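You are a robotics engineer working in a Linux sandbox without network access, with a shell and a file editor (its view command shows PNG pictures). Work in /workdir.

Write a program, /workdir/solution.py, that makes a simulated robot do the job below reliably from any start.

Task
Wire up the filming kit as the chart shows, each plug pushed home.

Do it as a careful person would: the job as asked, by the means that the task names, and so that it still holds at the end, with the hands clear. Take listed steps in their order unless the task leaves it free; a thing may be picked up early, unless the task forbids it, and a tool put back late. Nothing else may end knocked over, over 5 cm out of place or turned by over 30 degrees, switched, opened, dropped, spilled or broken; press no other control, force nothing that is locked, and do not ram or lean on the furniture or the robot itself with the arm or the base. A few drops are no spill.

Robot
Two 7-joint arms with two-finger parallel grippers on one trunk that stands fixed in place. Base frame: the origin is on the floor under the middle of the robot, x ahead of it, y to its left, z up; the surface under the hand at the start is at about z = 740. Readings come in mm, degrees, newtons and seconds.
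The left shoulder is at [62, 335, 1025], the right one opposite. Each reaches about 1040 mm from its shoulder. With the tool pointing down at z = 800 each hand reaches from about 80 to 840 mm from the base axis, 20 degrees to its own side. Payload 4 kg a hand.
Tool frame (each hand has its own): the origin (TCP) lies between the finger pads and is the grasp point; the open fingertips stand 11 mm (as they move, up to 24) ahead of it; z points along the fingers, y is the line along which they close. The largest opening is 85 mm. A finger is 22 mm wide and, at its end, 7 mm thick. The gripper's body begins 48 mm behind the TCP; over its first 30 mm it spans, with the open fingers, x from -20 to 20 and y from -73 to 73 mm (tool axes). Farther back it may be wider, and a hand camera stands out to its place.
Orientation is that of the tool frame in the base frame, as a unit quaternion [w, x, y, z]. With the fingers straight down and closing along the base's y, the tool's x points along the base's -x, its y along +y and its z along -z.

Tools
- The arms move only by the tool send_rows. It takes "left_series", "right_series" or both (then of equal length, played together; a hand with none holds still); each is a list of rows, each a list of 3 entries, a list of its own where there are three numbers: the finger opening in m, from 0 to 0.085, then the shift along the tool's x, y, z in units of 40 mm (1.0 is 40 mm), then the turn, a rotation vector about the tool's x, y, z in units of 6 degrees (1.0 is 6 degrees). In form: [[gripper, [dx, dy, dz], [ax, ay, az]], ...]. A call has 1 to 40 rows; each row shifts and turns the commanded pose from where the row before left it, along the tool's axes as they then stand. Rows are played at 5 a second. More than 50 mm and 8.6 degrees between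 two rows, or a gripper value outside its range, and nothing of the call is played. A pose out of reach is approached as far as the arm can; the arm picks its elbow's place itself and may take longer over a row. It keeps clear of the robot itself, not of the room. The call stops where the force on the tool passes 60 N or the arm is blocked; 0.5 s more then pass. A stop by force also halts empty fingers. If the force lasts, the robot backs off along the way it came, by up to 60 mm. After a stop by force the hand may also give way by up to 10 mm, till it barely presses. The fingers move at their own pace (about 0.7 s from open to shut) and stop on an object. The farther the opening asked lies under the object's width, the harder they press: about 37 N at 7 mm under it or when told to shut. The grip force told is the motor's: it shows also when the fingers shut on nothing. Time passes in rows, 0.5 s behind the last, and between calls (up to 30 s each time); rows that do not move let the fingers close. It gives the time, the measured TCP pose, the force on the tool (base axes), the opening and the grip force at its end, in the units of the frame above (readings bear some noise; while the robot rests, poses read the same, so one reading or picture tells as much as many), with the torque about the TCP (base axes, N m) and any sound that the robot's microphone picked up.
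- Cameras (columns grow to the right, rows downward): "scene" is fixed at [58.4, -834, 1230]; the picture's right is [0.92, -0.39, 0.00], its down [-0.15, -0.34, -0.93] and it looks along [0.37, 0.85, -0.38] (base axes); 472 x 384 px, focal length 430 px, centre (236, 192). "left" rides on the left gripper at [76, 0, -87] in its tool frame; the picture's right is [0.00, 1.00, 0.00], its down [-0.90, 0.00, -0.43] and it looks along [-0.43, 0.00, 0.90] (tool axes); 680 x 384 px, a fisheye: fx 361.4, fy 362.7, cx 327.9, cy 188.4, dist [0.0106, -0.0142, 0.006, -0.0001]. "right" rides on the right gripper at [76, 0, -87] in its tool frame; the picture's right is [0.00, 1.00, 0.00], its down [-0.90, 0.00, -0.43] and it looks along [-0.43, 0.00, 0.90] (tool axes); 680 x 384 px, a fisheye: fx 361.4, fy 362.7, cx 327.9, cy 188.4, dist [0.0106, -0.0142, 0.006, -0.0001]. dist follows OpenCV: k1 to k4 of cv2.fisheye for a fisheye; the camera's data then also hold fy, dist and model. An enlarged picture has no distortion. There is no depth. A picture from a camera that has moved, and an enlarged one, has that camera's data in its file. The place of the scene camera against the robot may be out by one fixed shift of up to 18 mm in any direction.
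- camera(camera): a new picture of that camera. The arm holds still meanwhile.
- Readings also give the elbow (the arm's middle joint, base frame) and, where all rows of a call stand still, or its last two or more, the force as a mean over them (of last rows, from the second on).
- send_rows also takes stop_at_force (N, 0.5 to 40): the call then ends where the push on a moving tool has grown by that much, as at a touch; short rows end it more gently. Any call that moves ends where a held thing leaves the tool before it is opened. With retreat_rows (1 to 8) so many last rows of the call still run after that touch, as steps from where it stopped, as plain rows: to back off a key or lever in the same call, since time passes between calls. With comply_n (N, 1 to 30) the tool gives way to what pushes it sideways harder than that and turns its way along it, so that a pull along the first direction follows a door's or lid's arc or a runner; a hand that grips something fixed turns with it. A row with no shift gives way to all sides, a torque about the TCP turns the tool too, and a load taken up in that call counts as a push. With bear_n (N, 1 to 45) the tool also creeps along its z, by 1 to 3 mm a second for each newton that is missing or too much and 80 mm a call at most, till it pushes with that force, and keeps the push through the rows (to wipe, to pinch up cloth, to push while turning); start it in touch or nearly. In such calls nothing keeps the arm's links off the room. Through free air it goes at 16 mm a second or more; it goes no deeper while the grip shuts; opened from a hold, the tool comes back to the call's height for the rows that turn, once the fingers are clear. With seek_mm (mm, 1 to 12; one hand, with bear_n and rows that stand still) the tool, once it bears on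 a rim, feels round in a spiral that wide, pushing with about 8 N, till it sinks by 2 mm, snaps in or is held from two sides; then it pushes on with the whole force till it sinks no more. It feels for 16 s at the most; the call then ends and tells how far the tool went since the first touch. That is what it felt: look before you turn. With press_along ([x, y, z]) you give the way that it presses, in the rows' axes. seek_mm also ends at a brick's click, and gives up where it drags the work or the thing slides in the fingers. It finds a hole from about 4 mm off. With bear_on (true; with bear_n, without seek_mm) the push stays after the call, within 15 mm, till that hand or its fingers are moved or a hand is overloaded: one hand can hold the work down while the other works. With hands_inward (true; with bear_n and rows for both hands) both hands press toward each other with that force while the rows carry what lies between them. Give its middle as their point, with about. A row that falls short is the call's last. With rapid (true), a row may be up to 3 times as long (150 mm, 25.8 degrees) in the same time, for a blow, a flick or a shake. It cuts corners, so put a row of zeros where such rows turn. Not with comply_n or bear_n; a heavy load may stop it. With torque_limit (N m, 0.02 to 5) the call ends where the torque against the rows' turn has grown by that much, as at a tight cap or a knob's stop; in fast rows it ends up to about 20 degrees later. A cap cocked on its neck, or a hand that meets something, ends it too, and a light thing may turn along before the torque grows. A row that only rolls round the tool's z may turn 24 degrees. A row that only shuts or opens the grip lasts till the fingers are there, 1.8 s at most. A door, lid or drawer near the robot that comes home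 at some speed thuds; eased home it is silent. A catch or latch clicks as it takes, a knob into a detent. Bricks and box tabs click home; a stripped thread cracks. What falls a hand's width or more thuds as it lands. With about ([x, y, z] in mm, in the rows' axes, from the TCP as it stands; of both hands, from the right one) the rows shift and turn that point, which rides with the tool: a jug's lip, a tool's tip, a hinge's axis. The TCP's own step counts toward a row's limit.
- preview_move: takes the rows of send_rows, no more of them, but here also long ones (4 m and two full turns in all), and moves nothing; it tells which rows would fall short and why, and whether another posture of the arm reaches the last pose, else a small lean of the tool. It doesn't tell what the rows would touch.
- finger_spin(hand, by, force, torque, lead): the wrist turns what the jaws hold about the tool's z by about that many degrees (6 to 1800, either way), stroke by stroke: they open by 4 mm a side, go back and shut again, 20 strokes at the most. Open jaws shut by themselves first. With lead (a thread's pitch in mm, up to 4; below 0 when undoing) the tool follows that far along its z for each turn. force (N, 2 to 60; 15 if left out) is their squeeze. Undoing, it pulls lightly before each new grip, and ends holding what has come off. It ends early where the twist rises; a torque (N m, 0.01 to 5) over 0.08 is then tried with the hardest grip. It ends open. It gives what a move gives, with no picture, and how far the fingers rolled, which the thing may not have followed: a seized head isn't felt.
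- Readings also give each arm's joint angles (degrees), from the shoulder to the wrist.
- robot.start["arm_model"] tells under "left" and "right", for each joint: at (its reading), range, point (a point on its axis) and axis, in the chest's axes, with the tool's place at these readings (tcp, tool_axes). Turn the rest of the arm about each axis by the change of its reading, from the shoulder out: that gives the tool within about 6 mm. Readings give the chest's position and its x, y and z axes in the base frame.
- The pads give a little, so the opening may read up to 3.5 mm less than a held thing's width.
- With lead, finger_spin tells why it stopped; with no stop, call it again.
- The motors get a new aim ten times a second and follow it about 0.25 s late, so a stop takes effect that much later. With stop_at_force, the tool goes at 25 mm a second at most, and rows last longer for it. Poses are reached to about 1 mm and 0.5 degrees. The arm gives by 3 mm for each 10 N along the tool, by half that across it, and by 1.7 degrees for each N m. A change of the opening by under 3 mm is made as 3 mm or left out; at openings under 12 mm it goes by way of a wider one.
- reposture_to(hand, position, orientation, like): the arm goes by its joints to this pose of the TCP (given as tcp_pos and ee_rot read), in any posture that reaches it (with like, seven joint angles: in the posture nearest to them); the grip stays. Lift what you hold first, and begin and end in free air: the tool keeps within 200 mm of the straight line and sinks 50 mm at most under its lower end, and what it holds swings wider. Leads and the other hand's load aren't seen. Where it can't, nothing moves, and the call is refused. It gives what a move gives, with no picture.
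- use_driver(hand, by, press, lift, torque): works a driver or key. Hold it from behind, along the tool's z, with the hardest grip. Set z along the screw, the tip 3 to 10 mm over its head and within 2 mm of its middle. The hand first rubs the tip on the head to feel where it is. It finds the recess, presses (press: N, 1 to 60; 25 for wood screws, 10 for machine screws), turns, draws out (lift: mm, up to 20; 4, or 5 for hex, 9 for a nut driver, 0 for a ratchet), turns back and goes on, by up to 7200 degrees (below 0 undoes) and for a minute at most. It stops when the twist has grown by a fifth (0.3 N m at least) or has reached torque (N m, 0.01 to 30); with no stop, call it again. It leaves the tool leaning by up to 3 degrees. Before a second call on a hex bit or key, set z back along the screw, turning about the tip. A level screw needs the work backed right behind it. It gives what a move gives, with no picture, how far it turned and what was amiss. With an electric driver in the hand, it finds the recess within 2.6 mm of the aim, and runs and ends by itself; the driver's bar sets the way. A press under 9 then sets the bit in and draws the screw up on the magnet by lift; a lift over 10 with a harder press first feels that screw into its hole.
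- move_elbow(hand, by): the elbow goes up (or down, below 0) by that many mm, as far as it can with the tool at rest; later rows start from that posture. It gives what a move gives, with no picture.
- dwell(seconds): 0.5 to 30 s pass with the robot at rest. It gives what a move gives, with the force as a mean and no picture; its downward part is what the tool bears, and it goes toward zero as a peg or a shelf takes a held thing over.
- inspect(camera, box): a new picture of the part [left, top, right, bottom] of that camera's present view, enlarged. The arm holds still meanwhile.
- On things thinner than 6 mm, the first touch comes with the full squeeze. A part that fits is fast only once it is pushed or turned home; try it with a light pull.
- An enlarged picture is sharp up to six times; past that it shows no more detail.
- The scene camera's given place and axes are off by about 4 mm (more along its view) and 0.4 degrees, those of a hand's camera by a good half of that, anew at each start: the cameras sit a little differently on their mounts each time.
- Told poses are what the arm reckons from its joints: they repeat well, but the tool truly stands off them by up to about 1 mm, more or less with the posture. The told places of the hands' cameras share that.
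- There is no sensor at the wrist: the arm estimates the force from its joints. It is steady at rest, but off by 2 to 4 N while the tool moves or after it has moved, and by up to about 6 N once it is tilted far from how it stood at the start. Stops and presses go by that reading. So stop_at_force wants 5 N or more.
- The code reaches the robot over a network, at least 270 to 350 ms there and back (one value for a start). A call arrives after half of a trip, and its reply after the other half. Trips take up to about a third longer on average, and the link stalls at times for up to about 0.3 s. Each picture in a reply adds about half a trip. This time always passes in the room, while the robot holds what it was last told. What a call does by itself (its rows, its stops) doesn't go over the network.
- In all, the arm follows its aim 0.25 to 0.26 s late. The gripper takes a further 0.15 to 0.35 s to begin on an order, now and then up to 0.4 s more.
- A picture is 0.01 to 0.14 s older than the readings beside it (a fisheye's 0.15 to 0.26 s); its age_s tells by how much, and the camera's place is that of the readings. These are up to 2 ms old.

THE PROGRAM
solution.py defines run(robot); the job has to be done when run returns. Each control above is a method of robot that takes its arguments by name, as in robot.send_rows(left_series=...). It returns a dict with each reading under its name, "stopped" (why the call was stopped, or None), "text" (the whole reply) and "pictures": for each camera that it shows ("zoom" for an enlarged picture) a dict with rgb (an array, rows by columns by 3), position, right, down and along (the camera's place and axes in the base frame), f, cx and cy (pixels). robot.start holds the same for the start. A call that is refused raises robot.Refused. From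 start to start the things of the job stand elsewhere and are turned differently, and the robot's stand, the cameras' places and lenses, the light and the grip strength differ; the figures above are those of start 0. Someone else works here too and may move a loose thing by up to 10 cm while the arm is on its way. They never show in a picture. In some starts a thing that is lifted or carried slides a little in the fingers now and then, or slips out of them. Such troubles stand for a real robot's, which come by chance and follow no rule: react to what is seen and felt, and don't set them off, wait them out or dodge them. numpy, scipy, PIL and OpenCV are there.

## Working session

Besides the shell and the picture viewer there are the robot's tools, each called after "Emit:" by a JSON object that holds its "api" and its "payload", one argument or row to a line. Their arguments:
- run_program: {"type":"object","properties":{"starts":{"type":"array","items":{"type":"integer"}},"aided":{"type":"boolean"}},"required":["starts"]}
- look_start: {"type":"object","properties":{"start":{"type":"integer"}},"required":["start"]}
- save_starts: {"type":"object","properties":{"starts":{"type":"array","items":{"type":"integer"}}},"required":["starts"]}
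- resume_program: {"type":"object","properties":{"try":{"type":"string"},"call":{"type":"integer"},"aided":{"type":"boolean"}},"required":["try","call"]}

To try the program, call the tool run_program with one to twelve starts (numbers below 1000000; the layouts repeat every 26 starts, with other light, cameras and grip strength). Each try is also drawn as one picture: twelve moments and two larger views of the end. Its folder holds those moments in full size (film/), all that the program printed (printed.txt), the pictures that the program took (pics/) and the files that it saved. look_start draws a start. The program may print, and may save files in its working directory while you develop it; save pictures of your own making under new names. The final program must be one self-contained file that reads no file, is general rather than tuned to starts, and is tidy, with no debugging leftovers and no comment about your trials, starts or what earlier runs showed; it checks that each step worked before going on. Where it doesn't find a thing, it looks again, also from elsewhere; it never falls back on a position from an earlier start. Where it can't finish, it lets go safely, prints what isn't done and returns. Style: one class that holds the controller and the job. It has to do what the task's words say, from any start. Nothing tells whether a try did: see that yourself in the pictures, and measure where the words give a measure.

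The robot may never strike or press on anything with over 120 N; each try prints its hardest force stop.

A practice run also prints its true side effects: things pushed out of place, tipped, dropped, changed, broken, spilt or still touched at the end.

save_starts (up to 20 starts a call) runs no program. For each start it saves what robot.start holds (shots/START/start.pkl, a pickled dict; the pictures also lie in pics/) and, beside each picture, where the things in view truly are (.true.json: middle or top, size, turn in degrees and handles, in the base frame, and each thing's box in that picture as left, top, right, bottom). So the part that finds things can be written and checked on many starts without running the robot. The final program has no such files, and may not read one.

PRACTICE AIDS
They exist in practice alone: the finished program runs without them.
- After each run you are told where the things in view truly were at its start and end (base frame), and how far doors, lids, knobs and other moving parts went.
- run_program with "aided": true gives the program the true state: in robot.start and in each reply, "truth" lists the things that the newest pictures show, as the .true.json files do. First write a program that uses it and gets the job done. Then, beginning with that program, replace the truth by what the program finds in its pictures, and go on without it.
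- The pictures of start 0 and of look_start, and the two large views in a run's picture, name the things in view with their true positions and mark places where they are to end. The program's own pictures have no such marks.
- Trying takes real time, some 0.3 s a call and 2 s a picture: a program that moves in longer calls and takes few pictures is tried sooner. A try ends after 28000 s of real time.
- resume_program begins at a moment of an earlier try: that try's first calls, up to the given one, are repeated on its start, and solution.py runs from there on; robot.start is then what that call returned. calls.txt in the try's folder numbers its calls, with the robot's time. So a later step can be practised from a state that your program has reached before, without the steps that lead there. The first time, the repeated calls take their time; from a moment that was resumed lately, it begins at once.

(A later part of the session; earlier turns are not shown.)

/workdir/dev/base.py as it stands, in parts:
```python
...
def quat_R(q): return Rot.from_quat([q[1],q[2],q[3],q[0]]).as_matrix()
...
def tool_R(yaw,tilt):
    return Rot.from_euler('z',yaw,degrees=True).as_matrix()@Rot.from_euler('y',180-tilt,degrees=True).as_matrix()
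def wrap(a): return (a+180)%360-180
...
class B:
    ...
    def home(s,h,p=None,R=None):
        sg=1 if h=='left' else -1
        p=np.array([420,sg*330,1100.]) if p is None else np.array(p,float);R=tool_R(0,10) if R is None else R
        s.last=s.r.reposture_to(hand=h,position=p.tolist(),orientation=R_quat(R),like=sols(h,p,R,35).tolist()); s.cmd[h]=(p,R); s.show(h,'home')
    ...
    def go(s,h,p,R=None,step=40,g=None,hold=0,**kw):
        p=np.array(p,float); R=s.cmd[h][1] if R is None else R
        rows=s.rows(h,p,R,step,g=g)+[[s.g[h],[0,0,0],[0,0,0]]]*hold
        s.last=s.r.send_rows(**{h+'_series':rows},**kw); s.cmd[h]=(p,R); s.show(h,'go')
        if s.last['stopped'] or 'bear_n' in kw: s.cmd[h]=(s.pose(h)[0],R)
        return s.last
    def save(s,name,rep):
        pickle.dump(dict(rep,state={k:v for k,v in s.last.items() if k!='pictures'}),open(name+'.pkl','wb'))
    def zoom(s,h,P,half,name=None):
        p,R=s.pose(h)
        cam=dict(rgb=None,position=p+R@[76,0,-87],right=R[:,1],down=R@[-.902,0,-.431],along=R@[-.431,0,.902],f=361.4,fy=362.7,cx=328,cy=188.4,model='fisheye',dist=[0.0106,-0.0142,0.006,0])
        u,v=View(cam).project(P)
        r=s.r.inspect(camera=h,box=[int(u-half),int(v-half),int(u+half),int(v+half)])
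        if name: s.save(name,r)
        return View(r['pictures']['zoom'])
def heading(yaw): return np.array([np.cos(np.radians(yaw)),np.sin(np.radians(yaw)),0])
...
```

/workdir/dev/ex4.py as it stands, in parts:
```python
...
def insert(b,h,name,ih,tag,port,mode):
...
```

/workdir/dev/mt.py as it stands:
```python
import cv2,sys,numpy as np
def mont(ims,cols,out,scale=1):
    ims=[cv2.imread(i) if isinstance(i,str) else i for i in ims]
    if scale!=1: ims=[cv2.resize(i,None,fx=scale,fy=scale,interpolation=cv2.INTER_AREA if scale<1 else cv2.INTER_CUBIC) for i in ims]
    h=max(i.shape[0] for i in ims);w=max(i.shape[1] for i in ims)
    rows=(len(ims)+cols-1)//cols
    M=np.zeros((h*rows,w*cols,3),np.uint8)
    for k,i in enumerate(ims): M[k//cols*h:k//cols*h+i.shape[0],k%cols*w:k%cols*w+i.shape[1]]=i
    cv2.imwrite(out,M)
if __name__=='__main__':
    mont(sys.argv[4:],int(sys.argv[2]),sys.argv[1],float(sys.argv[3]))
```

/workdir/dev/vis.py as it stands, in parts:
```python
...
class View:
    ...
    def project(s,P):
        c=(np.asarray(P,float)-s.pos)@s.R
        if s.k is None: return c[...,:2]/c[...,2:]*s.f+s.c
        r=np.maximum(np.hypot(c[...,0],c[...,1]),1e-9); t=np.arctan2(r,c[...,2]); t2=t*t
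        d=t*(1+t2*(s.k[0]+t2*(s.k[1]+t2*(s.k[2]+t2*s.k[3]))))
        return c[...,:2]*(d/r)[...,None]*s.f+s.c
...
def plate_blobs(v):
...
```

```bash
cd /workdir; d=$(ls -d runs/* | tail -1); echo $d; sed -E 's/\[[- 0-9.]+\] \[\]$//; s/the commanded pose now.*//; s/ go \[ */ /; s/  +/ /g; s/right/R/; s/left/L/' $d/printed.txt | cut -c1-420 | head -120
```

```text
runs/006_start0
11.5 L home [ 420. 330. 1100.] err [-0.1 0.2 0.4] [ 0. 0.1 -0.1] F [-0.6, -1.9, -0.2] w 85.1 0.0 
27.4 R home [ 420. -330. 1100.] err [0. 0.4 0.1] [ 0. -0.2 0. ] F [0.1, 0.2, 1.2] w 85.1 0.0 
 T [([402.0, -214.0, 746.0], -5.0, 90), ([461.0, -221.0, 746.0], -7.0, 90)]
29.8 R 413.2 -228.9 950. ] err [ 0.2 -0.3 0.3] [-0.3 0.2 -0.1] F [-1.9, -1.4, 1.1] w 48.5 0.1 
31.3 R 453.2 -228.9 950. ] err [-0.1 -0.4 -0.4] [-0.1 -0. 0.3] F [-1.5, -1.4, 1.3] w 48.5 0.0 
33.0 R 453.2 -228.9 818. ] err [ 0.2 -0.4 -0.4] [-0.1 -0. 0.1] F [0.7, -0.6, 0.7] w 48.5 0.1 
36.5 R 453.2 -228.9 768. ] err [-0.1 0.4 0.3] [-0.1 -0.1 0. ] F [0.5, 0.7, 2.0] w 48.5 0.1 
38.2 R 453.2 -228.9 768. ] err [-0.3 0.8 3.1] [-0.2 -0.2 0.1] F [-0.1, 0.7, 7.8] w 11.9 36.6 
41.2 R 433.2 -228.9 878. ] err [ 0.3 -0.3 1.2] [-0.2 -0.2 0.1] F [1.1, -1.2, 1.2] w 11.9 37.2 
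43.3 R 401.7 -289.3 905.1] err [ 0. -0.9 0.2] [-0.3 0.1 -0.2] F [0.5, -0.4, 1.4] w 11.9 37.0 
46.3 R 431.7 -289.3 815.1] err [0. 0.5 0.8] [-0.2 0.1 -0. ] F [0.4, -1.3, 0.8] w 11.9 36.5 
47.9 R 451.7 -289.3 815.1] err [0.6 0.2 0.3] [-0.2 0.2 -0. ] F [-1.1, -2.7, 0.7] w 11.9 36.8 
 T [([401.0, -210.0, 746.0], -16.0, 90), ([465.0, -289.0, 791.0], -85.0, 90)]
50.7 R 459.7 -289.3 815.1] err [0.1 0.1 0.8] [-0.2 0.1 -0. ] F [-1.7, -1.6, 1.2] w 11.9 36.6 
52.2 R 461.7 -289.3 815.1] err [-1.9 -0.1 0.5] [-0.2 0.3 -0.2] F [-5.1, -1.5, 2.4] w 11.9 36.5 
53.7 R 463.7 -289.3 815.1] err [-3.8 -0.2 -0.6] [0.1 0.4 0. ] F [-7.5, -0.8, 1.8] w 11.9 37.3 
55.2 R 465.7 -289.3 815.1] err [-5.7 -0.1 -1. ] [0.1 0.7 0.1] F [-10.9, -1.0, 3.0] w 11.9 36.3 
56.7 R 467.7 -289.3 815.1] err [-7.6 0.1 -1.7] [0.1 0.9 0.1] F [-14.5, -1.0, 3.0] w 11.9 36.5 
58.3 R 469.7 -289.3 815.1] err [-9.6 0.4 -2.7] [0.1 1.1 0. ] F [-16.0, -1.3, 2.4] w 11.9 36.4 
59.7 R 471.7 -289.3 815.1] err [-11.4 0.4 -2.9] [0.1 1.4 0.1] F [-18.4, -0.8, 1.6] w 11.9 36.3 
61.2 R 473.7 -289.3 815.1] err [-13. 0.9 -3.9] [0.2 1.6 0.3] F [-22.0, -0.4, 1.4] w 11.9 37.0 
62.6 R 475.7 -289.3 815.1] err [-14.7 1. -4.8] [0.2 1.8 0.4] F [-25.0, 0.2, 0.8] w 11.6 37.1 
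64.1 R 477.7 -289.3 815.1] err [-16.1 1.6 -6.1] [0.2 2.2 0.4] F [-27.8, 0.8, -0.5] w 11.6 37.0 
65.6 R 479.7 -289.3 815.1] err [-17.6 2.1 -6.7] [0.2 2.3 0.4] F [-29.2, 0.8, -1.3] w 11.6 36.6 
67.1 R 481.7 -289.3 815.1] err [-18.6 2.5 -7.7] [0.1 2.5 0.5] F [-30.1, 1.2, -2.8] w 11.6 36.9 
68.6 R 483.7 -289.3 815.1] err [-19.9 2.6 -8.4] [0.3 2.6 0.5] F [-32.4, 2.6, -3.3] w 11.2 36.7 
70.1 R 485.7 -289.3 815.1] err [-21.4 2.7 -9.1] [0.2 2.6 0.6] F [-33.5, 3.3, -2.7] w 11.2 37.1 
71.8 R 487.7 -289.3 815.1] err [-5.4 0.6 -2.3] [ 0. 1. -0.2] F [0.6, -1.7, 0.9] w 0.0 24.9 [-19. 34. -35. 128. -99. -22. -85.] ['stopped in row 3 (right hand): the held thing L the tool; the commanded pose is now the measured one']
73.3 R 484.3 -288.7 812.8] err [-1.9 0.1 0.4] [0. 1.1 0. ] F [-3.1, -2.3, 2.6] w 0.0 25.3 
74.8 R 486.3 -288.7 812.8] err [-3.8 0.1 0.5] [0. 1.2 0. ] F [-7.2, -2.6, 4.4] w 0.0 25.2 
76.3 R 488.3 -288.7 812.8] err [-5.8 0.1 0.5] [0. 1.2 0. ] F [-8.7, -2.3, 5.0] w 0.0 25.7 
77.8 R 490.3 -288.7 812.8] err [-7.7 0.1 0.5] [-0.1 1.5 0.1] F [-12.9, -2.5, 6.8] w 0.0 24.7 
79.2 R 492.3 -288.7 812.8] err [-9.7 0.1 0.5] [-0. 1.5 0.1] F [-17.7, -2.5, 7.4] w 0.0 25.1 
80.7 R 494.3 -288.7 812.8] err [-11.7 0.1 0.5] [-0. 1.5 0.1] F [-22.4, -3.0, 10.9] w 0.0 25.2 
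 T [([400.0, -210.0, 746.0], -14.0, 90), ([461.0, -219.0, 746.0], -29.0, 90)]
83.3 R 482.6 -288.6 813.3] err [-0.3 0. -0.1] [ 0. 0.9 -0.1] F [0.0, -2.0, 0.6] w 0.0 24.9 
85.0 R 482.6 -288.6 813.3] err [-0.3 0. -0.1] [ 0. 0.9 -0.1] F [0.6, -2.3, 1.1] w 28.1 0.1 
86.8 R 470.6 -288.6 843.3] err [ 0.4 -0.2 0.9] [ 0. 0.9 -0.1] F [1.3, 0.0, 1.4] w 28.1 0.0 
 T [([400.0, -210.0, 746.0], -14.0, 90), ([461.0, -219.0, 746.0], -29.0, 90)]
89.5 R 430.6 -288.6 973.3] err [1.8 0. 1.8] [-0.1 0.8 -0. ] F [0.7, -1.1, 1.1] w 28.1 0.0 
 T [([400.0, -210.0, 746.0], -14.0, 90), ([461.0, -219.0, 746.0], -29.0, 90)]
92.0 R 357.2 -221.2 950. ] err [2.3 0.1 2.7] [0.2 0.7 0. ] F [1.1, -0.3, 0.9] w 30.7 0.1 
93.9 R 397.2 -221.2 950. ] err [2.4 0.1 1.6] [0.3 0.9 0.1] F [0.3, -1.3, 0.6] w 30.7 0.1 
95.6 R 397.2 -221.2 818. ] err [-0.4 0.4 2.1] [ 0.2 0.9 -0. ] F [0.2, 0.4, 0.9] w 30.7 0.0 
99.0 R 397.2 -221.2 768. ] err [-1.4 0.5 1.6] [ 0.1 1. -0. ] F [0.9, -1.2, 1.9] w 30.7 0.0 
100.8 R 397.2 -221.2 768. ] err [-1.1 0.3 1.8] [ 0.1 1. -0. ] F [0.8, -1.3, 2.0] w 11.9 36.9 
103.8 R 377.2 -221.2 878. ] err [0.4 0.1 2. ] [ 0.1 1. -0. ] F [-1.5, -1.4, 1.4] w 11.9 36.5 
107.1 R 401.4 -448.4 903.8] err [ 1.2 -0.9 2. ] [-0.1 0.8 -0.4] F [0.7, 0.0, 0.0] w 11.9 36.5 
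109.9 R 431.4 -448.4 813.8] err [-0.2 -0.2 1.2] [ 0. 0.8 -0.1] F [-0.1, 0.1, 1.4] w 11.9 36.8 
111.5 R 451.4 -448.4 813.8] err [ 0.1 -0.4 0.7] [ 0. 0.8 -0.2] F [-0.1, -1.2, 0.4] w 11.9 36.8 
 T [([462.0, -449.0, 791.0], -88.0, 89), ([462.0, -219.0, 746.0], -31.0, 90)]
114.3 R 459.4 -448.4 813.8] err [-0.4 -0.1 0.8] [-0.1 0.8 -0.2] F [-0.3, -1.8, 1.5] w 11.9 36.9 
120.2 R 459.4 -448.4 813.8] err [25.8 -1. -1.1] [ 0.1 12.3 0.1] F [-4.6, -1.2, 3.1] w 11.6 36.7 [ -51. 45. -52. 112. -126. -41. -31.] ['the right tool went since the first touch: [15.1, 0.2, -2.0]', 'heard: snap', 'stopped in row 4 (right hand): it sank and bears again, or is held from two sides; the commanded pose is now the measured one']
 T [([487.0, -450.0, 790.0], -90.0, 90), ([462.0, -220.0, 746.0], -31.0, 90)]
122.8 R 485.2 -449.4 812.7] err [0. 0. 0.] [ 0.2 12.3 0.2] F [-4.7, -1.1, 3.6] w 11.6 36.4 
124.6 R 485.2 -449.4 812.7] err [0.1 0. 0. ] [ 0.2 12.3 0. ] F [-1.9, -1.2, 0.7] w 27.7 0.0 
126.3 R 473.2 -449.4 842.7] err [ 6.3 -0.7 1.7] [ 0.1 12.3 0. ] F [-0.5, -1.6, -0.3] w 27.7 0.0 
 T [([487.0, -450.0, 790.0], -90.0, 90), ([462.0, -220.0, 746.0], -31.0, 90)]
129.1 R 433.2 -449.4 972.7] err [34.7 -0.4 7.4] [ 0.1 12.2 0.1] F [1.0, 0.7, 0.6] w 27.7 0.1 
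130.9 R 420. -330. 1100.] err [62.2 -0.6 7.1] [ 0.1 12.1 0.1] F [-1.0, 0.8, 1.0] w 27.7 0.1 
 T [([383.0, -9.0, 746.0], -170.0, 90), ([443.0, 2.0, 746.0], -173.0, 90)]
134.8 L 397.3 9.1 950. ] err [-0.9 -0.4 1.2] [-0.2 0.2 -0.2] F [-1.9, 0.6, 0.6] w 50.5 0.0 
136.5 L 437.3 9.1 950. ] err [-0.4 -0. 0.5] [ 0. 0.2 -0.1] F [-1.3, -1.0, 0.0] w 50.5 0.0 
138.2 L 437.3 9.1 818. ] err [-1.2 -0.6 0.8] [ 0. 0.2 -0.1] F [-2.1, 1.2, -0.3] w 50.5 0.0 
141.6 L 437.3 9.1 768. ] err [-2.3 -0.8 0.4] [0. 0.2 0.1] F [-1.8, 0.3, -1.0] w 50.5 0.1 
143.8 L 437.3 9.1 768. ] err [-1.7 -1. 2.1] [-0. 0.1 0.1] F [-2.6, 1.1, 2.1] w 21.1 36.9 
147.0 L 417.3 9.1 878. ] err [-0.5 -0.7 1.1] [0.1 0. 0.1] F [-1.7, -0.4, -2.4] w 21.1 36.9 
150.4 L 406.2 -242. 904.3] err [-0.5 -0.3 1.1] [ 0. 0.2 -0.2] F [-1.5, -0.6, -2.5] w 21.1 36.9 
153.2 L 436.2 -242. 814.3] err [-1.3 -0.5 1.3] [-0.1 0.2 -0.4] F [-2.1, -0.5, 0.0] w 21.1 36.3 
154.8 L 456.2 -242. 814.3] err [-1.7 -0.8 1.5] [-0. 0.2 -0.5] F [0.0, -1.5, 0.1] w 21.1 36.6 
 T [([268.0, -37.0, 746.0], 82.0, 90), ([470.0, -243.0, 792.0], -90.0, 90)]
157.7 L 464.2 -242. 814.3] err [-3.7 -1.1 1.7] [-0. 0.4 -0.5] F [-5.8, 0.0, 0.2] w 20.8 37.1 
159.2 L 466.2 -242. 814.3] err [-5.7 -1.9 1.3] [-0.1 0.5 -0.2] F [-8.1, 0.8, 1.6] w 20.8 36.4 
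160.7 L 468.2 -242. 814.3] err [-7.7 -2. 1.2] [-0.1 0.5 -0.4] F [-9.6, 1.3, 2.4] w 20.8 37.6 
162.2 L 470.2 -242. 814.3] err [-9.6 -2.3 1.1] [-0.1 0.7 -0.4] F [-12.2, 2.0, 2.8] w 20.8 36.3 
163.7 L 472.2 -242. 814.3] err [-11.5 -2.3 1.2] [ 0.1 1. -0.3] F [-15.0, 2.6, 1.6] w 20.8 37.1 
165.2 L 474.2 -242. 814.3] err [-13.5 -2.9 0.5] [ 0.1 1.1 -0.3] F [-18.8, 3.1, 2.1] w 20.8 36.7 
166.7 L 476.2 -242. 814.3] err [-15.4 -2.9 0.6] [ 0.1 1.2 -0.5] F [-19.9, 2.5, 2.3] w 20.8 37.1 
168.1 L 478.2 -242. 814.3] err [-17.4 -3. 0.7] [ 0.2 1.4 -0.5] F [-22.9, 3.7, 3.1] w 20.8 36.7 
169.6 L 480.2 -242. 814.3] err [-19.3 -3.2 0.7] [ 0.3 1.6 -0.6] F [-26.0, 5.6, 4.5] w 20.8 36.8 
171.0 L 482.2 -242. 814.3] err [-21.2 -3.8 0.8] [ 0.3 1.8 -0.6] F [-28.3, 6.7, 4.1] w 21.1 37.1 
172.5 L 484.2 -242. 814.3] err [-23.2 -3.9 0.8] [ 0.4 1.9 -0.5] F [-30.5, 7.5, 4.8] w 21.1 37.0 
173.9 L 486.2 -242. 814.3] err [-25.1 -4.2 0.8] [ 0.3 2.2 -0.6] F [-32.4, 8.3, 5.4] w 21.1 36.2 
175.4 L 488.2 -242. 814.3] err [-26.6 -5. -0. ] [ 0.2 2.4 -0.5] F [-32.0, 8.7, 6.5] w 21.1 36.9 
177.0 L 490.2 -242. 814.3] err [-28.5 -5.1 0.2] [ 0.1 2.8 -0.6] F [-32.0, 8.4, 7.5] w 21.1 36.7 
178.5 L 492.2 -242. 814.3] err [-30.3 -5.8 -0.1] [-0. 3.1 -0.5] F [-31.4, 6.9, 6.3] w 21.1 36.9 
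179.9 L 494.2 -242. 814.3] err [-32.2 -6.2 -0.6] [-0. 3.4 -0.5] F [-31.0, 5.8, 6.9] w 21.1 36.7 
181.4 L 496.2 -242. 814.3] err [-34. -6.9 -0.6] [-0.2 3.8 -0.4] F [-30.9, 5.9, 7.0] w 21.1 36.7 
183.4 L 498.2 -242. 814.3] err [-35.8 -6.9 -0.8] [-0.3 4.3 -0.3] F [-3.7, -0.3, 0.5] w 20.8 36.8 [ 48. 66. -39. 50. -126. -70. -83.] ['stops so far: 1', 'stopped in row 3 (left hand): the arm was blocked; the commanded pose is now the measured one']
184.8 L 464.4 -248.9 813.5] err [-1.8 -0.2 -0.8] [-0.3 4.4 -0.4] F [-6.6, 0.1, 0.1] w 20.8 37.2 [ 48. 66. -39. 50. -126. -70. -83.] ['stops so far: 1']
186.3 L 466.4 -248.9 813.5] err [-4.1 -1.1 -0.8] [-0.3 4.4 -0.5] F [-9.1, 1.3, 0.8] w 20.8 37.1 [ 48. 66. -39. 50. -126. -71. -83.] ['stops so far: 1']
187.8 L 468.4 -248.9 813.5] err [-6. -1.5 -0.8] [-0.1 4.6 -0.5] F [-11.9, 3.2, 1.9] w 20.8 36.7 [ 48. 67. -40. 49. -127. -71. -82.] ['stops so far: 1']
 T [([268.0, -37.0, 746.0], 82.0, 90), ([475.0, -250.0, 788.0], -90.0, 86)]
190.4 L 462.4 -250.4 812.7] err [-0.2 -0.1 -0.7] [-0.3 4.1 -0.4] F [-4.1, 0.5, -0.7] w 20.8 36.8 [ 48. 66. -39. 50. -126. -70. -83.] ['stops so far: 1']
192.0 L 462.4 -250.4 812.7] err [ 1. -0.3 -0.9] [-0.3 4.1 -0.4] F [-1.8, 0.3, -0.4] w 35.6 0.1 [ 48. 67. -39. 50. -126. -70. -83.] ['stops so far: 1']
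193.9 L 450.4 -250.4 842.7] err [ 2.2 -0.5 0.4] [-0.4 4.3 -0.4] F [-1.4, -0.5, -1.9] w 35.6 0.0 [ 48. 64. -40. 50. -127. -73. -83.] ['stops so far: 1']
 T [([268.0, -37.0, 746.0], 82.0, 90), ([468.0, -268.0, 747.0], -89.0, 86)]
196.6 L 410.4 -250.4 972.7] err [11.2 0.7 2.8] [-0.4 4.4 -0.4] F [-1.3, -0.6, -1.8] w 35.6 0.1 [ 52. 56. -43. 41. -130. -88. -78.] ['stops so far: 1']
 T [([268.0, -37.0, 746.0], 82.0, 90), ([468.0, -268.0, 747.0], -89.0, 86)]
200.3 L 237. -38.3 950. ] err [12.1 2.1 13.8] [-0.5 3.8 0.1] F [-1.5, -2.0, -0.1] w 38.9 0.0 [ 48. 36. -32. 81. -160. -88. -168.] ['stops so far: 1']
202.0 L 277. -38.3 950. ] err [-15.4 2.4 13.1] [ -2.5 3.4 -61.6] F [-2.7, 1.1, -1.0] w 38.9 0.0 [ 54. 36. -11. 77. -175. -89. -175.] ['stops so far: 1']
203.8 L 277. -38.3 818. ] err [-23.6 2.1 13.2] [ -2.8 3.8 -62.2] F [-2.0, -0.6, -0.3] w 38.9 0.1 [ 56. 44. -8. 87. -176. -70. -175.] ['stops so far: 1']
207.3 L 277. -38.3 768. ] err [-27.1 1.3 13.3] [ -2.8 3.8 -62.2] F [-1.5, 1.7, 0.5] w 38.9 0.0 [ 57. 49. -8. 89. -175. -64. -176.] ['stops so far: 1']
209.1 L 277. -38.3 768. ] err [-27.1 1.4 13.4] [ -2.8 3.8 -62.1] F [-1.4, 1.7, 0.6] w 0.0 29.9 [ 57. 49. -8. 89. -175. -64. -176.] ['stops so far: 1']
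212.3 L 257. -38.3 878. ] err [-8.8 19.4 14.2] [ -2.9 3.6 -62.1] F [-1.6, -0.1, -0.7] w 0.0 29.5 [ 55. 37. -10. 88. -176. -76. -175.] ['stops so far: 1']
217.6 L 422.7 -110.8 914.2] err [-158.6 -88.6 13.8] [ -2.3 3.3 -61.8] F [-2.6, 0.9, -3.0] w 0.0 29.5 [ 37. 40. -53. 93. -135. -48. -43.] ['stops so far: 1']
220.3 L 452.7 -110.8 824.2] err [-180.4 -115.6 13.1] [ -2.3 3.5 -61.7] F [-1.9, 0.6, -0.7] w 0.0 30.1 [ 43. 49. -44. 93. -127. -40. -49.] ['stops so far: 1']
221.8 L 472.7 -110.8 824.2] err [-192. -133. 12.4] [ -2.3 3.5 -61.7] F [-1.9, -0.1, -0.9] w 0.0 29.8 [ 43. 51. -45. 89. -127. -42. -47.] ['stops so far: 1']
 T [([268.0, -37.0, 746.0], 82.0, 90), ([468.0, -268.0, 747.0], -89.0, 86)]
230.7 L 506.7 -110.8 824.2] err [-210. -161.7 12.9] [ -2.3 3.4 -61.7] F [-5.1, 0.4, -1.1] w 0.0 29.9 [ 44. 54. -45. 81. -128. -45. -43.] ['stops so far: 1']
 T [([268.0, -37.0, 746.0], 82.0, 90), ([468.0, -268.0, 747.0], -89.0, 86)]
234.5 L 296.7 -272.5 837.1] err [-240.2 109.5 29.4] [ -2.3 3.4 -61.7] F [-1.7, -0.5, -2.4] w 0.0 29.7 [ 66. 34. -41. 111. -124. -37. -82.] ['stops so far: 1']
236.2 L 296.7 -272.5 837.1] err [-240.1 109.4 29.4] [ -2.3 3.4 -61.7] F [-1.7, -0.5, -2.4] w 36.0 0.0 [ 66. 34. -41. 111. -124. -37. -82.] ['stops so far: 1']
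237.8 L 284.7 -272.5 867.1] err [-232.1 119.8 29.9] [ -2.3 3.4 -61.6] F [-1.7, 0.0, -1.7] w 36.0 0.1 [ 64. 31. -45. 110. -129. -40. -78.] ['stops so far: 1']
Traceback (most recent call last):
 File "solution.py", line 191, in run
```

```bash
cd /workdir; cat > dev/pk.py <<'E'
import sys,pickle; sys.path.insert(0,'dev')
from mt import mont
ims=[list(pickle.load(open(f,'rb'))['pictures'].values())[0]['rgb'][:,:,::-1] if f.endswith('pkl') else f for f in sys.argv[4:]]
mont(ims,int(sys.argv[2]),sys.argv[1],float(sys.argv[3]))
E
d=runs/006_start0; python3 dev/pk.py v/a.png 5 0.5 $d/{1yellow_shut,1yellow_pre,2yellow_pre,2yellow_in,2yellow_done,3blue_hover,3blue_shut,3blue_up,3blue_pre,3blue_in}.pkl; python3 dev/mt.py v/b.png 4 0.9 $(ls $d/pics/*scene.png | sed -n '3p;8p;10p;12p'); python3 dev/mt.py v/c.png 1 1 v/a.png v/b.png; python3 -c "
import cv2; i=cv2.imread('v/c.png'); cv2.imwrite('v/c.png',i[:1030])"
```

```text
(no output)
```

View /workdir/v/c.png

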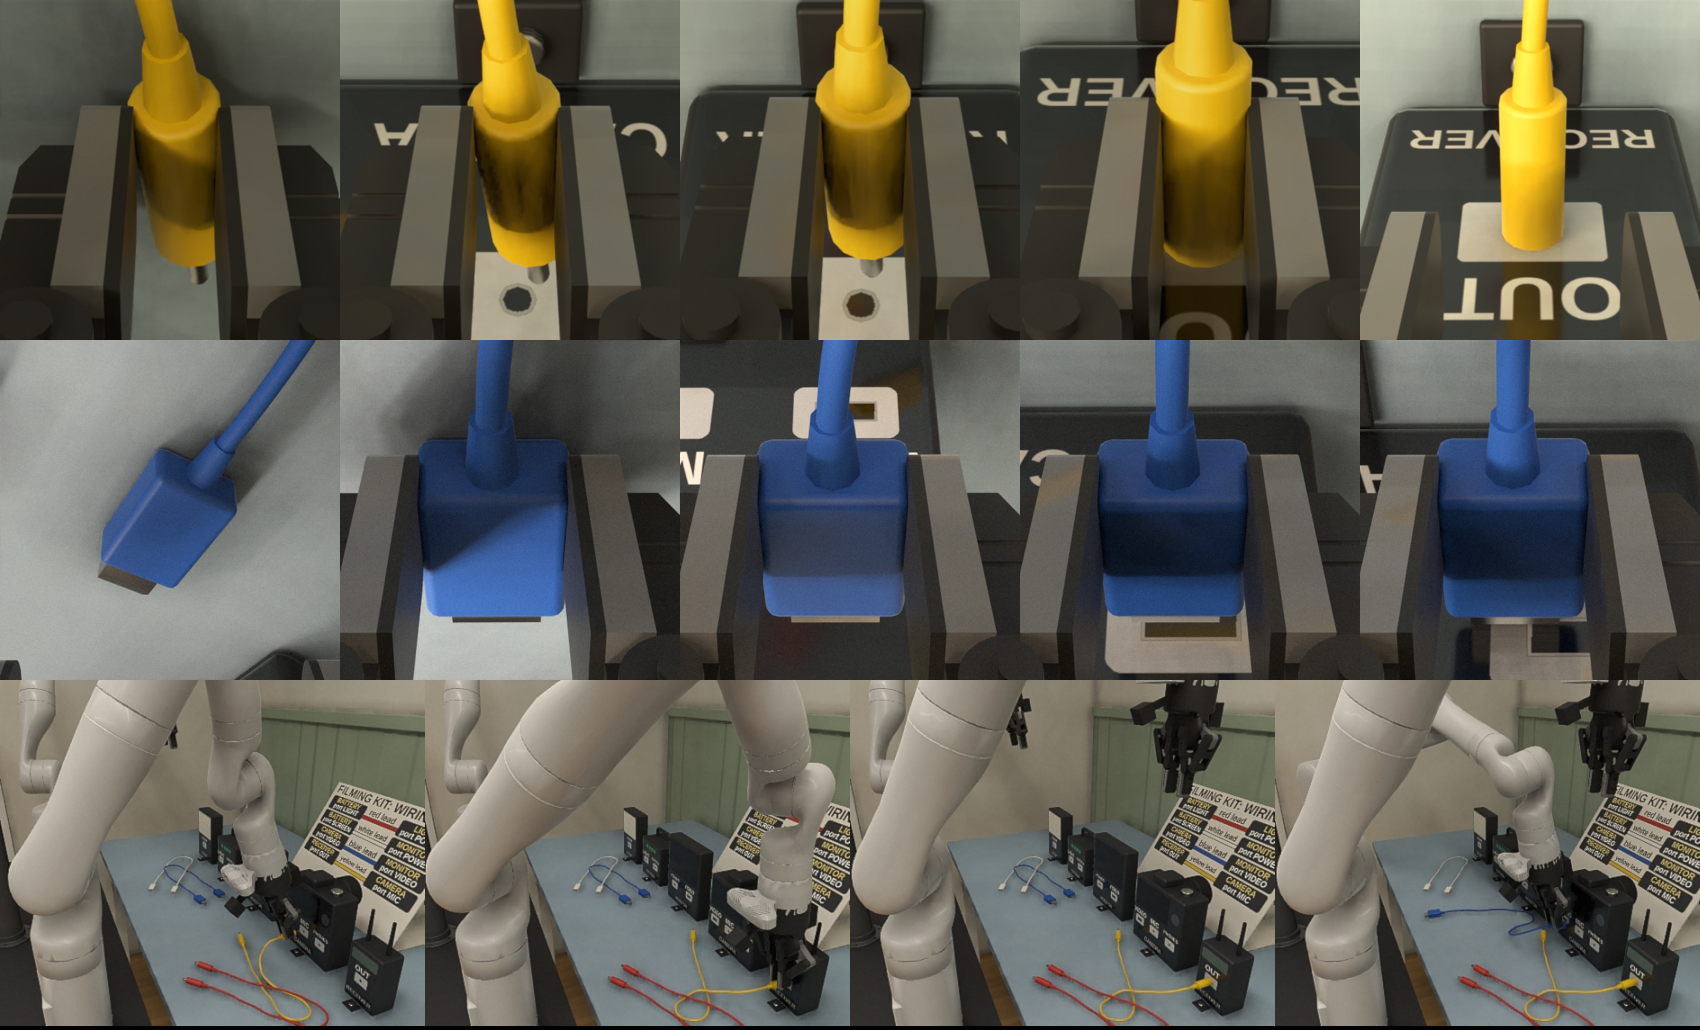

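```bash
cd /workdir; cat > dev/fit.py <<'E'
from scipy.spatial.transform import Rotation as Rot
KINDS={'yellow':dict(tip=14.0,wide=12.0,thick=12.0,round=True),'red':dict(tip=10.0,wide=12.0,thick=12.0,round=True),
       'white':dict(tip=6.5,wide=14.0,thick=9.0,round=False),'blue':dict(tip=9.0,wide=21.0,thick=12.0,round=False)}
def ring(u,r,n=24):
    a=np.arange(n)*2*np.pi/n
    return np.c_[np.full(n,u),r*np.cos(a),r*np.sin(a)]
def plug_parts(name,rr=1.5,r0=3.75,r1=3.0,R=5.95):
    k=KINDS[name]
    if k['round']: body=np.vstack([ring(15,R),ring(-14.2,R),ring(-15,R-0.8)])
    else:
        dirs=np.array([(a,b,c) for a in(0,1,2) for b in(0,1,2) for c in(0,1,2) if a+b+c],float); dirs/=np.linalg.norm(dirs,axis=1)[:,None]
        one=np.array([15,k['wide']/2,k['thick']/2])-rr+rr*dirs
        body=np.vstack([one*[a,b,c] for a in(-1,1) for b in(-1,1) for c in(-1,1)])
    return [body,np.vstack([ring(-15,r0),ring(-25,r1)]),np.vstack([ring(-25,2.6),ring(-45,4.5)])]
def colour_map(rgb,name):
    r,g,b=np.moveaxis(cv2.GaussianBlur(rgb,(0,0),1.0).astype(np.float32),-1,0)
    if name=='red': return (r-np.maximum(g,b))/(r+25)
    if name=='yellow': return (np.minimum(r,g*1.3)-b)/(r+25)
    if name=='blue': return (b-r)/(b+25)
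    return np.log(r+10)
def outline(v,parts,c,R,n=140):
    uvs=[v.project(c+P@R.T).astype(np.float32) for P in parts]
    idx=[cv2.convexHull(u,returnPoints=False)[:,0] for u in uvs]
    pts=[];nrm=[];part=[]
    px=v.f[0]/np.linalg.norm(c-v.pos)
    for k in(0,1):
        i=np.r_[idx[k],idx[k][0]]; q=uvs[k][i]; seg=np.diff(q,axis=0); ln=np.linalg.norm(seg,axis=1); s=np.r_[0,np.cumsum(ln)]
        t=np.arange(0.3,s[-1]/px,0.7)*px; j=np.searchsorted(s,t)-1; f=((t-s[j])/ln[j])[:,None]
        P=parts[k][i[j]]*(1-f)+parts[k][i[j+1]]*f; uv=q[j]*(1-f)+q[j+1]*f
        N=np.c_[seg[j,1],-seg[j,0]]/ln[j,None]; N*=np.sign(((uv-q.mean(0))*N).sum(1))[:,None]
        keep=np.ones(len(t),bool)
        for m in range(3):
            if m!=k: keep&=np.array([cv2.pointPolygonTest(uvs[m][idx[m]],(float(a),float(b)),True) for a,b in uv])<-0.5*px
        pts.append(P[keep]);nrm.append(N[keep]);part.append(np.full(keep.sum(),k))
    return np.vstack(pts),np.vstack(nrm),np.concatenate(part)
def fit_plug(v,name,c,R,sigma,hide=None,parts=None,reaches=(4,2.5,1.5,0.8,0.5),dbg=None):
    parts=parts or plug_parts(name); M=colour_map(v.rgb,name); sigma=np.array(sigma,float)
    pose=lambda q:(c+R@q[:3],R@Rot.from_rotvec(np.radians(q[3:])).as_matrix())
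    q=np.zeros(6); px=v.f[0]/np.linalg.norm(c-v.pos)
    for reach in reaches:
        cc,RR=pose(q); P,N,part=outline(v,parts,cc,RR)
        uv=v.project(cc+P@RR.T)
        if hide is not None:
            k=~hide(P,N,part,RR); P,N,uv=P[k],N[k],uv[k]
        t=np.arange(-reach*px,reach*px,0.5); line=uv[:,None]+t[None,:,None]*N[:,None]
        prof=map_coordinates(M,[line[...,1],line[...,0]],order=1,mode='nearest')
        w=max(2,int(reach*px/4)); drop=prof[:,:-w]-prof[:,w:]; tt=(t[:-w]+t[w:])/2
        best=drop.argmax(1); top=drop.max(1)
        wg=np.maximum(drop-0.5*top[:,None],0)*(np.abs(tt-tt[best][:,None])<=w*0.5+1)+1e-9
        off=(wg*tt).sum(1)/wg.sum(1); good=top>0.05
        tgt=uv+off[:,None]*N; sc=reach/6
        def res(x):
            a,B=pose(x); e=((v.project(a+P@B.T)-tgt)*N).sum(1)[good]/px/sc
            return np.r_[np.sign(e)*np.sqrt(np.log1p(e*e)),x/sigma*2]
        q=least_squares(res,q,method='lm',max_nfev=200).x
    cc,RR=pose(q); e=((v.project(cc+P@RR.T)-tgt)*N).sum(1)/px
    if dbg is not None:
        im=v.rgb[:,:,::-1].copy()
        for a,ok in zip(v.project(cc+P@RR.T),good&(np.abs(e)<0.2)): cv2.circle(im,(int(round(a[0])),int(round(a[1]))),2,(0,255,0) if ok else (255,0,255),-1)
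        dbg.append(im)
    return cc,RR,np.mean(good&(np.abs(e)<0.2)),e[good]
def in_fingers(P,N,part,R): return (part==0)&(np.abs(N[:,0])>0.7)&(P[:,0]>-13)&(P[:,0]<13)
E
cat > dev/t5.py <<'E'
import sys; sys.path.insert(0,'dev')
for f in('vis','base','fit'): exec(open(f'dev/{f}.py').read())
from mt import mont
import time
dbg=[]
for f,name in [('005_start0/y_shut','yellow'),('005_start0/y_port','yellow'),('005_start0/y_pre','yellow')]+[('006_start0/'+a,b) for a,b in [('1yellow_shut','yellow'),('1yellow_up','yellow'),('1yellow_pre','yellow'),('2yellow_shut','yellow'),('2yellow_up','yellow'),('2yellow_pre','yellow'),('3blue_shut','blue'),('3blue_up','blue'),('3blue_pre','blue')]]:
    d=pickle.load(open(f'runs/{f}.pkl','rb')); v=View(d['pictures']['zoom']); h='left' if name=='blue' else 'right'
    p=np.array(d['state'][h+'_tcp_pos']);Q=quat_R(d['state'][h+'_ee_rot'])
    R0=Q@tool_R(0,20).T; t0=time.time()
    c,R,sc,e=fit_plug(v,name,p+Q@[-1.3,0,24.2],R0,[4,3,4,3,6,6],in_fingers,dbg=dbg)
    T=min([t for t in d['truth'] if t['name']==name+' plug'],key=lambda t:np.linalg.norm(t['centre']-c))
    print(f,(Q.T@(c-p)).round(2),Rot.from_matrix(R0.T@R).as_rotvec(degrees=True).round(1),round(sc,2),(c+R[:,0]*(KINDS[name]['tip']-10)/2-T['centre']).round(1),T['yaw'],T['tilt'],round(time.time()-t0,2))
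mont([dbg[i] for i in(2,5,8,11)],4,'v/a.png',0.65)
E
python3 dev/t5.py
```

```text
005_start0/y_shut [ 0.06  0.4  23.36] [ 0.2 -1.2 -0.5] 0.75 [-0.3 -1.5  0.4] -6.0 90 0.04
005_start0/y_port [ 0.38 -0.43 24.04] [ 0.5 -2.2 -0.2] 0.7 [-1.4  1.3  0.6] -90.0 90 0.03
005_start0/y_pre [-0.64  0.01 23.96] [-0.4 -3.1 -0.2] 0.81 [-0.7  0.9 -0.8] -90.0 90 0.03
006_start0/1yellow_shut [ 0.02  1.47 25.86] [-0.1 -0.7  5.4] 0.81 [-1.6 -0.2  0.8] -47.0 90 0.03
006_start0/1yellow_up [-1.17  1.52 26.61] [-0.  -1.4  5.4] 0.79 [-2.1  1.3 -0.3] -85.0 90 0.03
006_start0/1yellow_pre [ 1.07  0.71 23.94] [-0.5  0.   5. ] 0.77 [-3.6  0.7  1.5] -85.0 90 0.03
006_start0/2yellow_shut [ 0.77  0.61 24.33] [-0.3 -0.6  1.8] 0.8 [-0.6 -1.4  0.7] -12.0 90 0.03
006_start0/2yellow_up [ 0.42  0.67 25.26] [ 0.2 -1.3  2.1] 0.87 [-1.5  0.4 -0.2] -88.0 89 0.02
006_start0/2yellow_pre [ 2.54  0.42 22.4 ] [-0.1 -0.1  1.7] 0.79 [-3.5  0.7  2.5] -88.0 89 0.03
006_start0/3blue_shut [-11.81  -1.41  34.81] [ 0.5 -1.7  1. ] 0.82 [ 3.  -6.7 -4.6] -142.0 90 0.06
006_start0/3blue_up [-10.08  -1.38  32.3 ] [-0.3 -0.7  0.5] 0.81 [ 5.6 -1.7 -3.6] -90.0 90 0.05
006_start0/3blue_pre [-8.9  -0.92 31.01] [0.3 1.1 0.6] 0.81 [ 2.9 -0.9 -2.3] -90.0 90 0.04
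```

View /workdir/v/a.png

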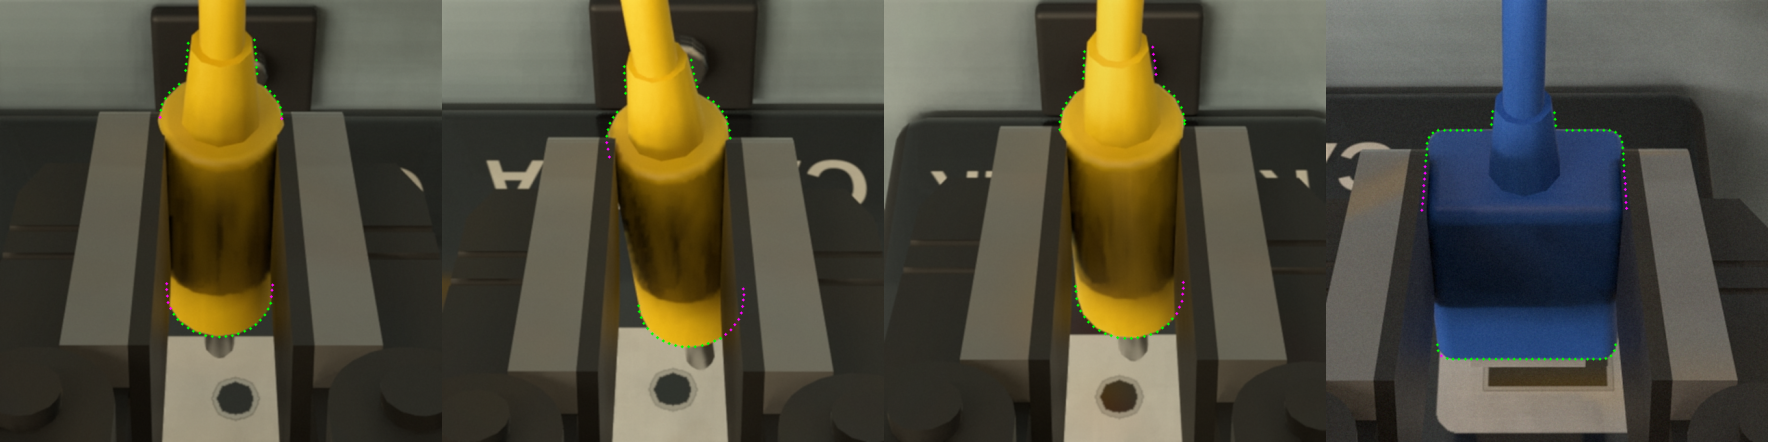

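```bash
cd /workdir; cat > dev/ex5.py <<'E'
def run(robot):
    b=B(robot); H={'left':1,'right':-1}
    truth=robot.camera(camera='scene')['truth']
    for h in sorted(H,key=lambda h:-abs(b.pose(h)[0][1])): b.home(h,[400,H[h]*300,1130],tool_R(0,10))
    pl=[]
    for h,sg in H.items():
        b.go(h,[400,sg*220,1030],tool_R(0,25))
        r=robot.camera(camera=h); b.save('survey_'+h,r); pl+=plate_blobs(View(r['pictures'][h]))
        b.save('surveyz_'+h,robot.inspect(camera=h,box=[60,0,600,384]))
    face=np.median([p[0] for p in pl]); y0=(max(p[1] for p in pl)+min(p[1] for p in pl))/2+7.5
    print('FACE',face,y0,len(pl))
    for h,sg in H.items():
        b.go(h,[face-110,y0+sg*220,1090],tool_R(0,-12))
        b.save('over_'+h,robot.camera(camera=h))
        b.save('overw_'+h,robot.inspect(camera=h,box=[60,0,600,384]))
        b.save('overz_'+h,robot.inspect(camera=h,box=[136,0,520,384]))
        b.go(h,[face-140,y0+sg*220,950],tool_R(0,-25))
        b.save('fing_'+h,robot.inspect(camera=h,box=[150,170,510,350]))
        b.save('fingl_'+h,robot.inspect(camera=h,box=[140,200,260,320]))
        b.save('fingr_'+h,robot.inspect(camera=h,box=[400,200,520,320]))
        b.go(h,[400,sg*330,1100],tool_R(0,10))
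    for h,names in(('left',('white','blue')),('right',('red','yellow'))):
        for name in names:
            t=min([t for t in truth if t['name']==name+' plug'],key=lambda t:t['centre'][0]); c=np.array(t['centre'],float); yaw=wrap(t['yaw']+90)
            if c[0]>face-90: continue
            R=tool_R(yaw,15)
            b.go(h,[c[0],c[1],980],R,g=0.04); b.go(h,c-heading(yaw)*5+[0,0,85]); b.zoom(h,c,90,'hover_'+name); b.go(h,[c[0],c[1],980])
        b.go(h,[400,H[h]*330,1100],tool_R(0,10))
E
cat dev/vis.py dev/base.py dev/ex5.py > solution.py
```

```text
(no output)
```

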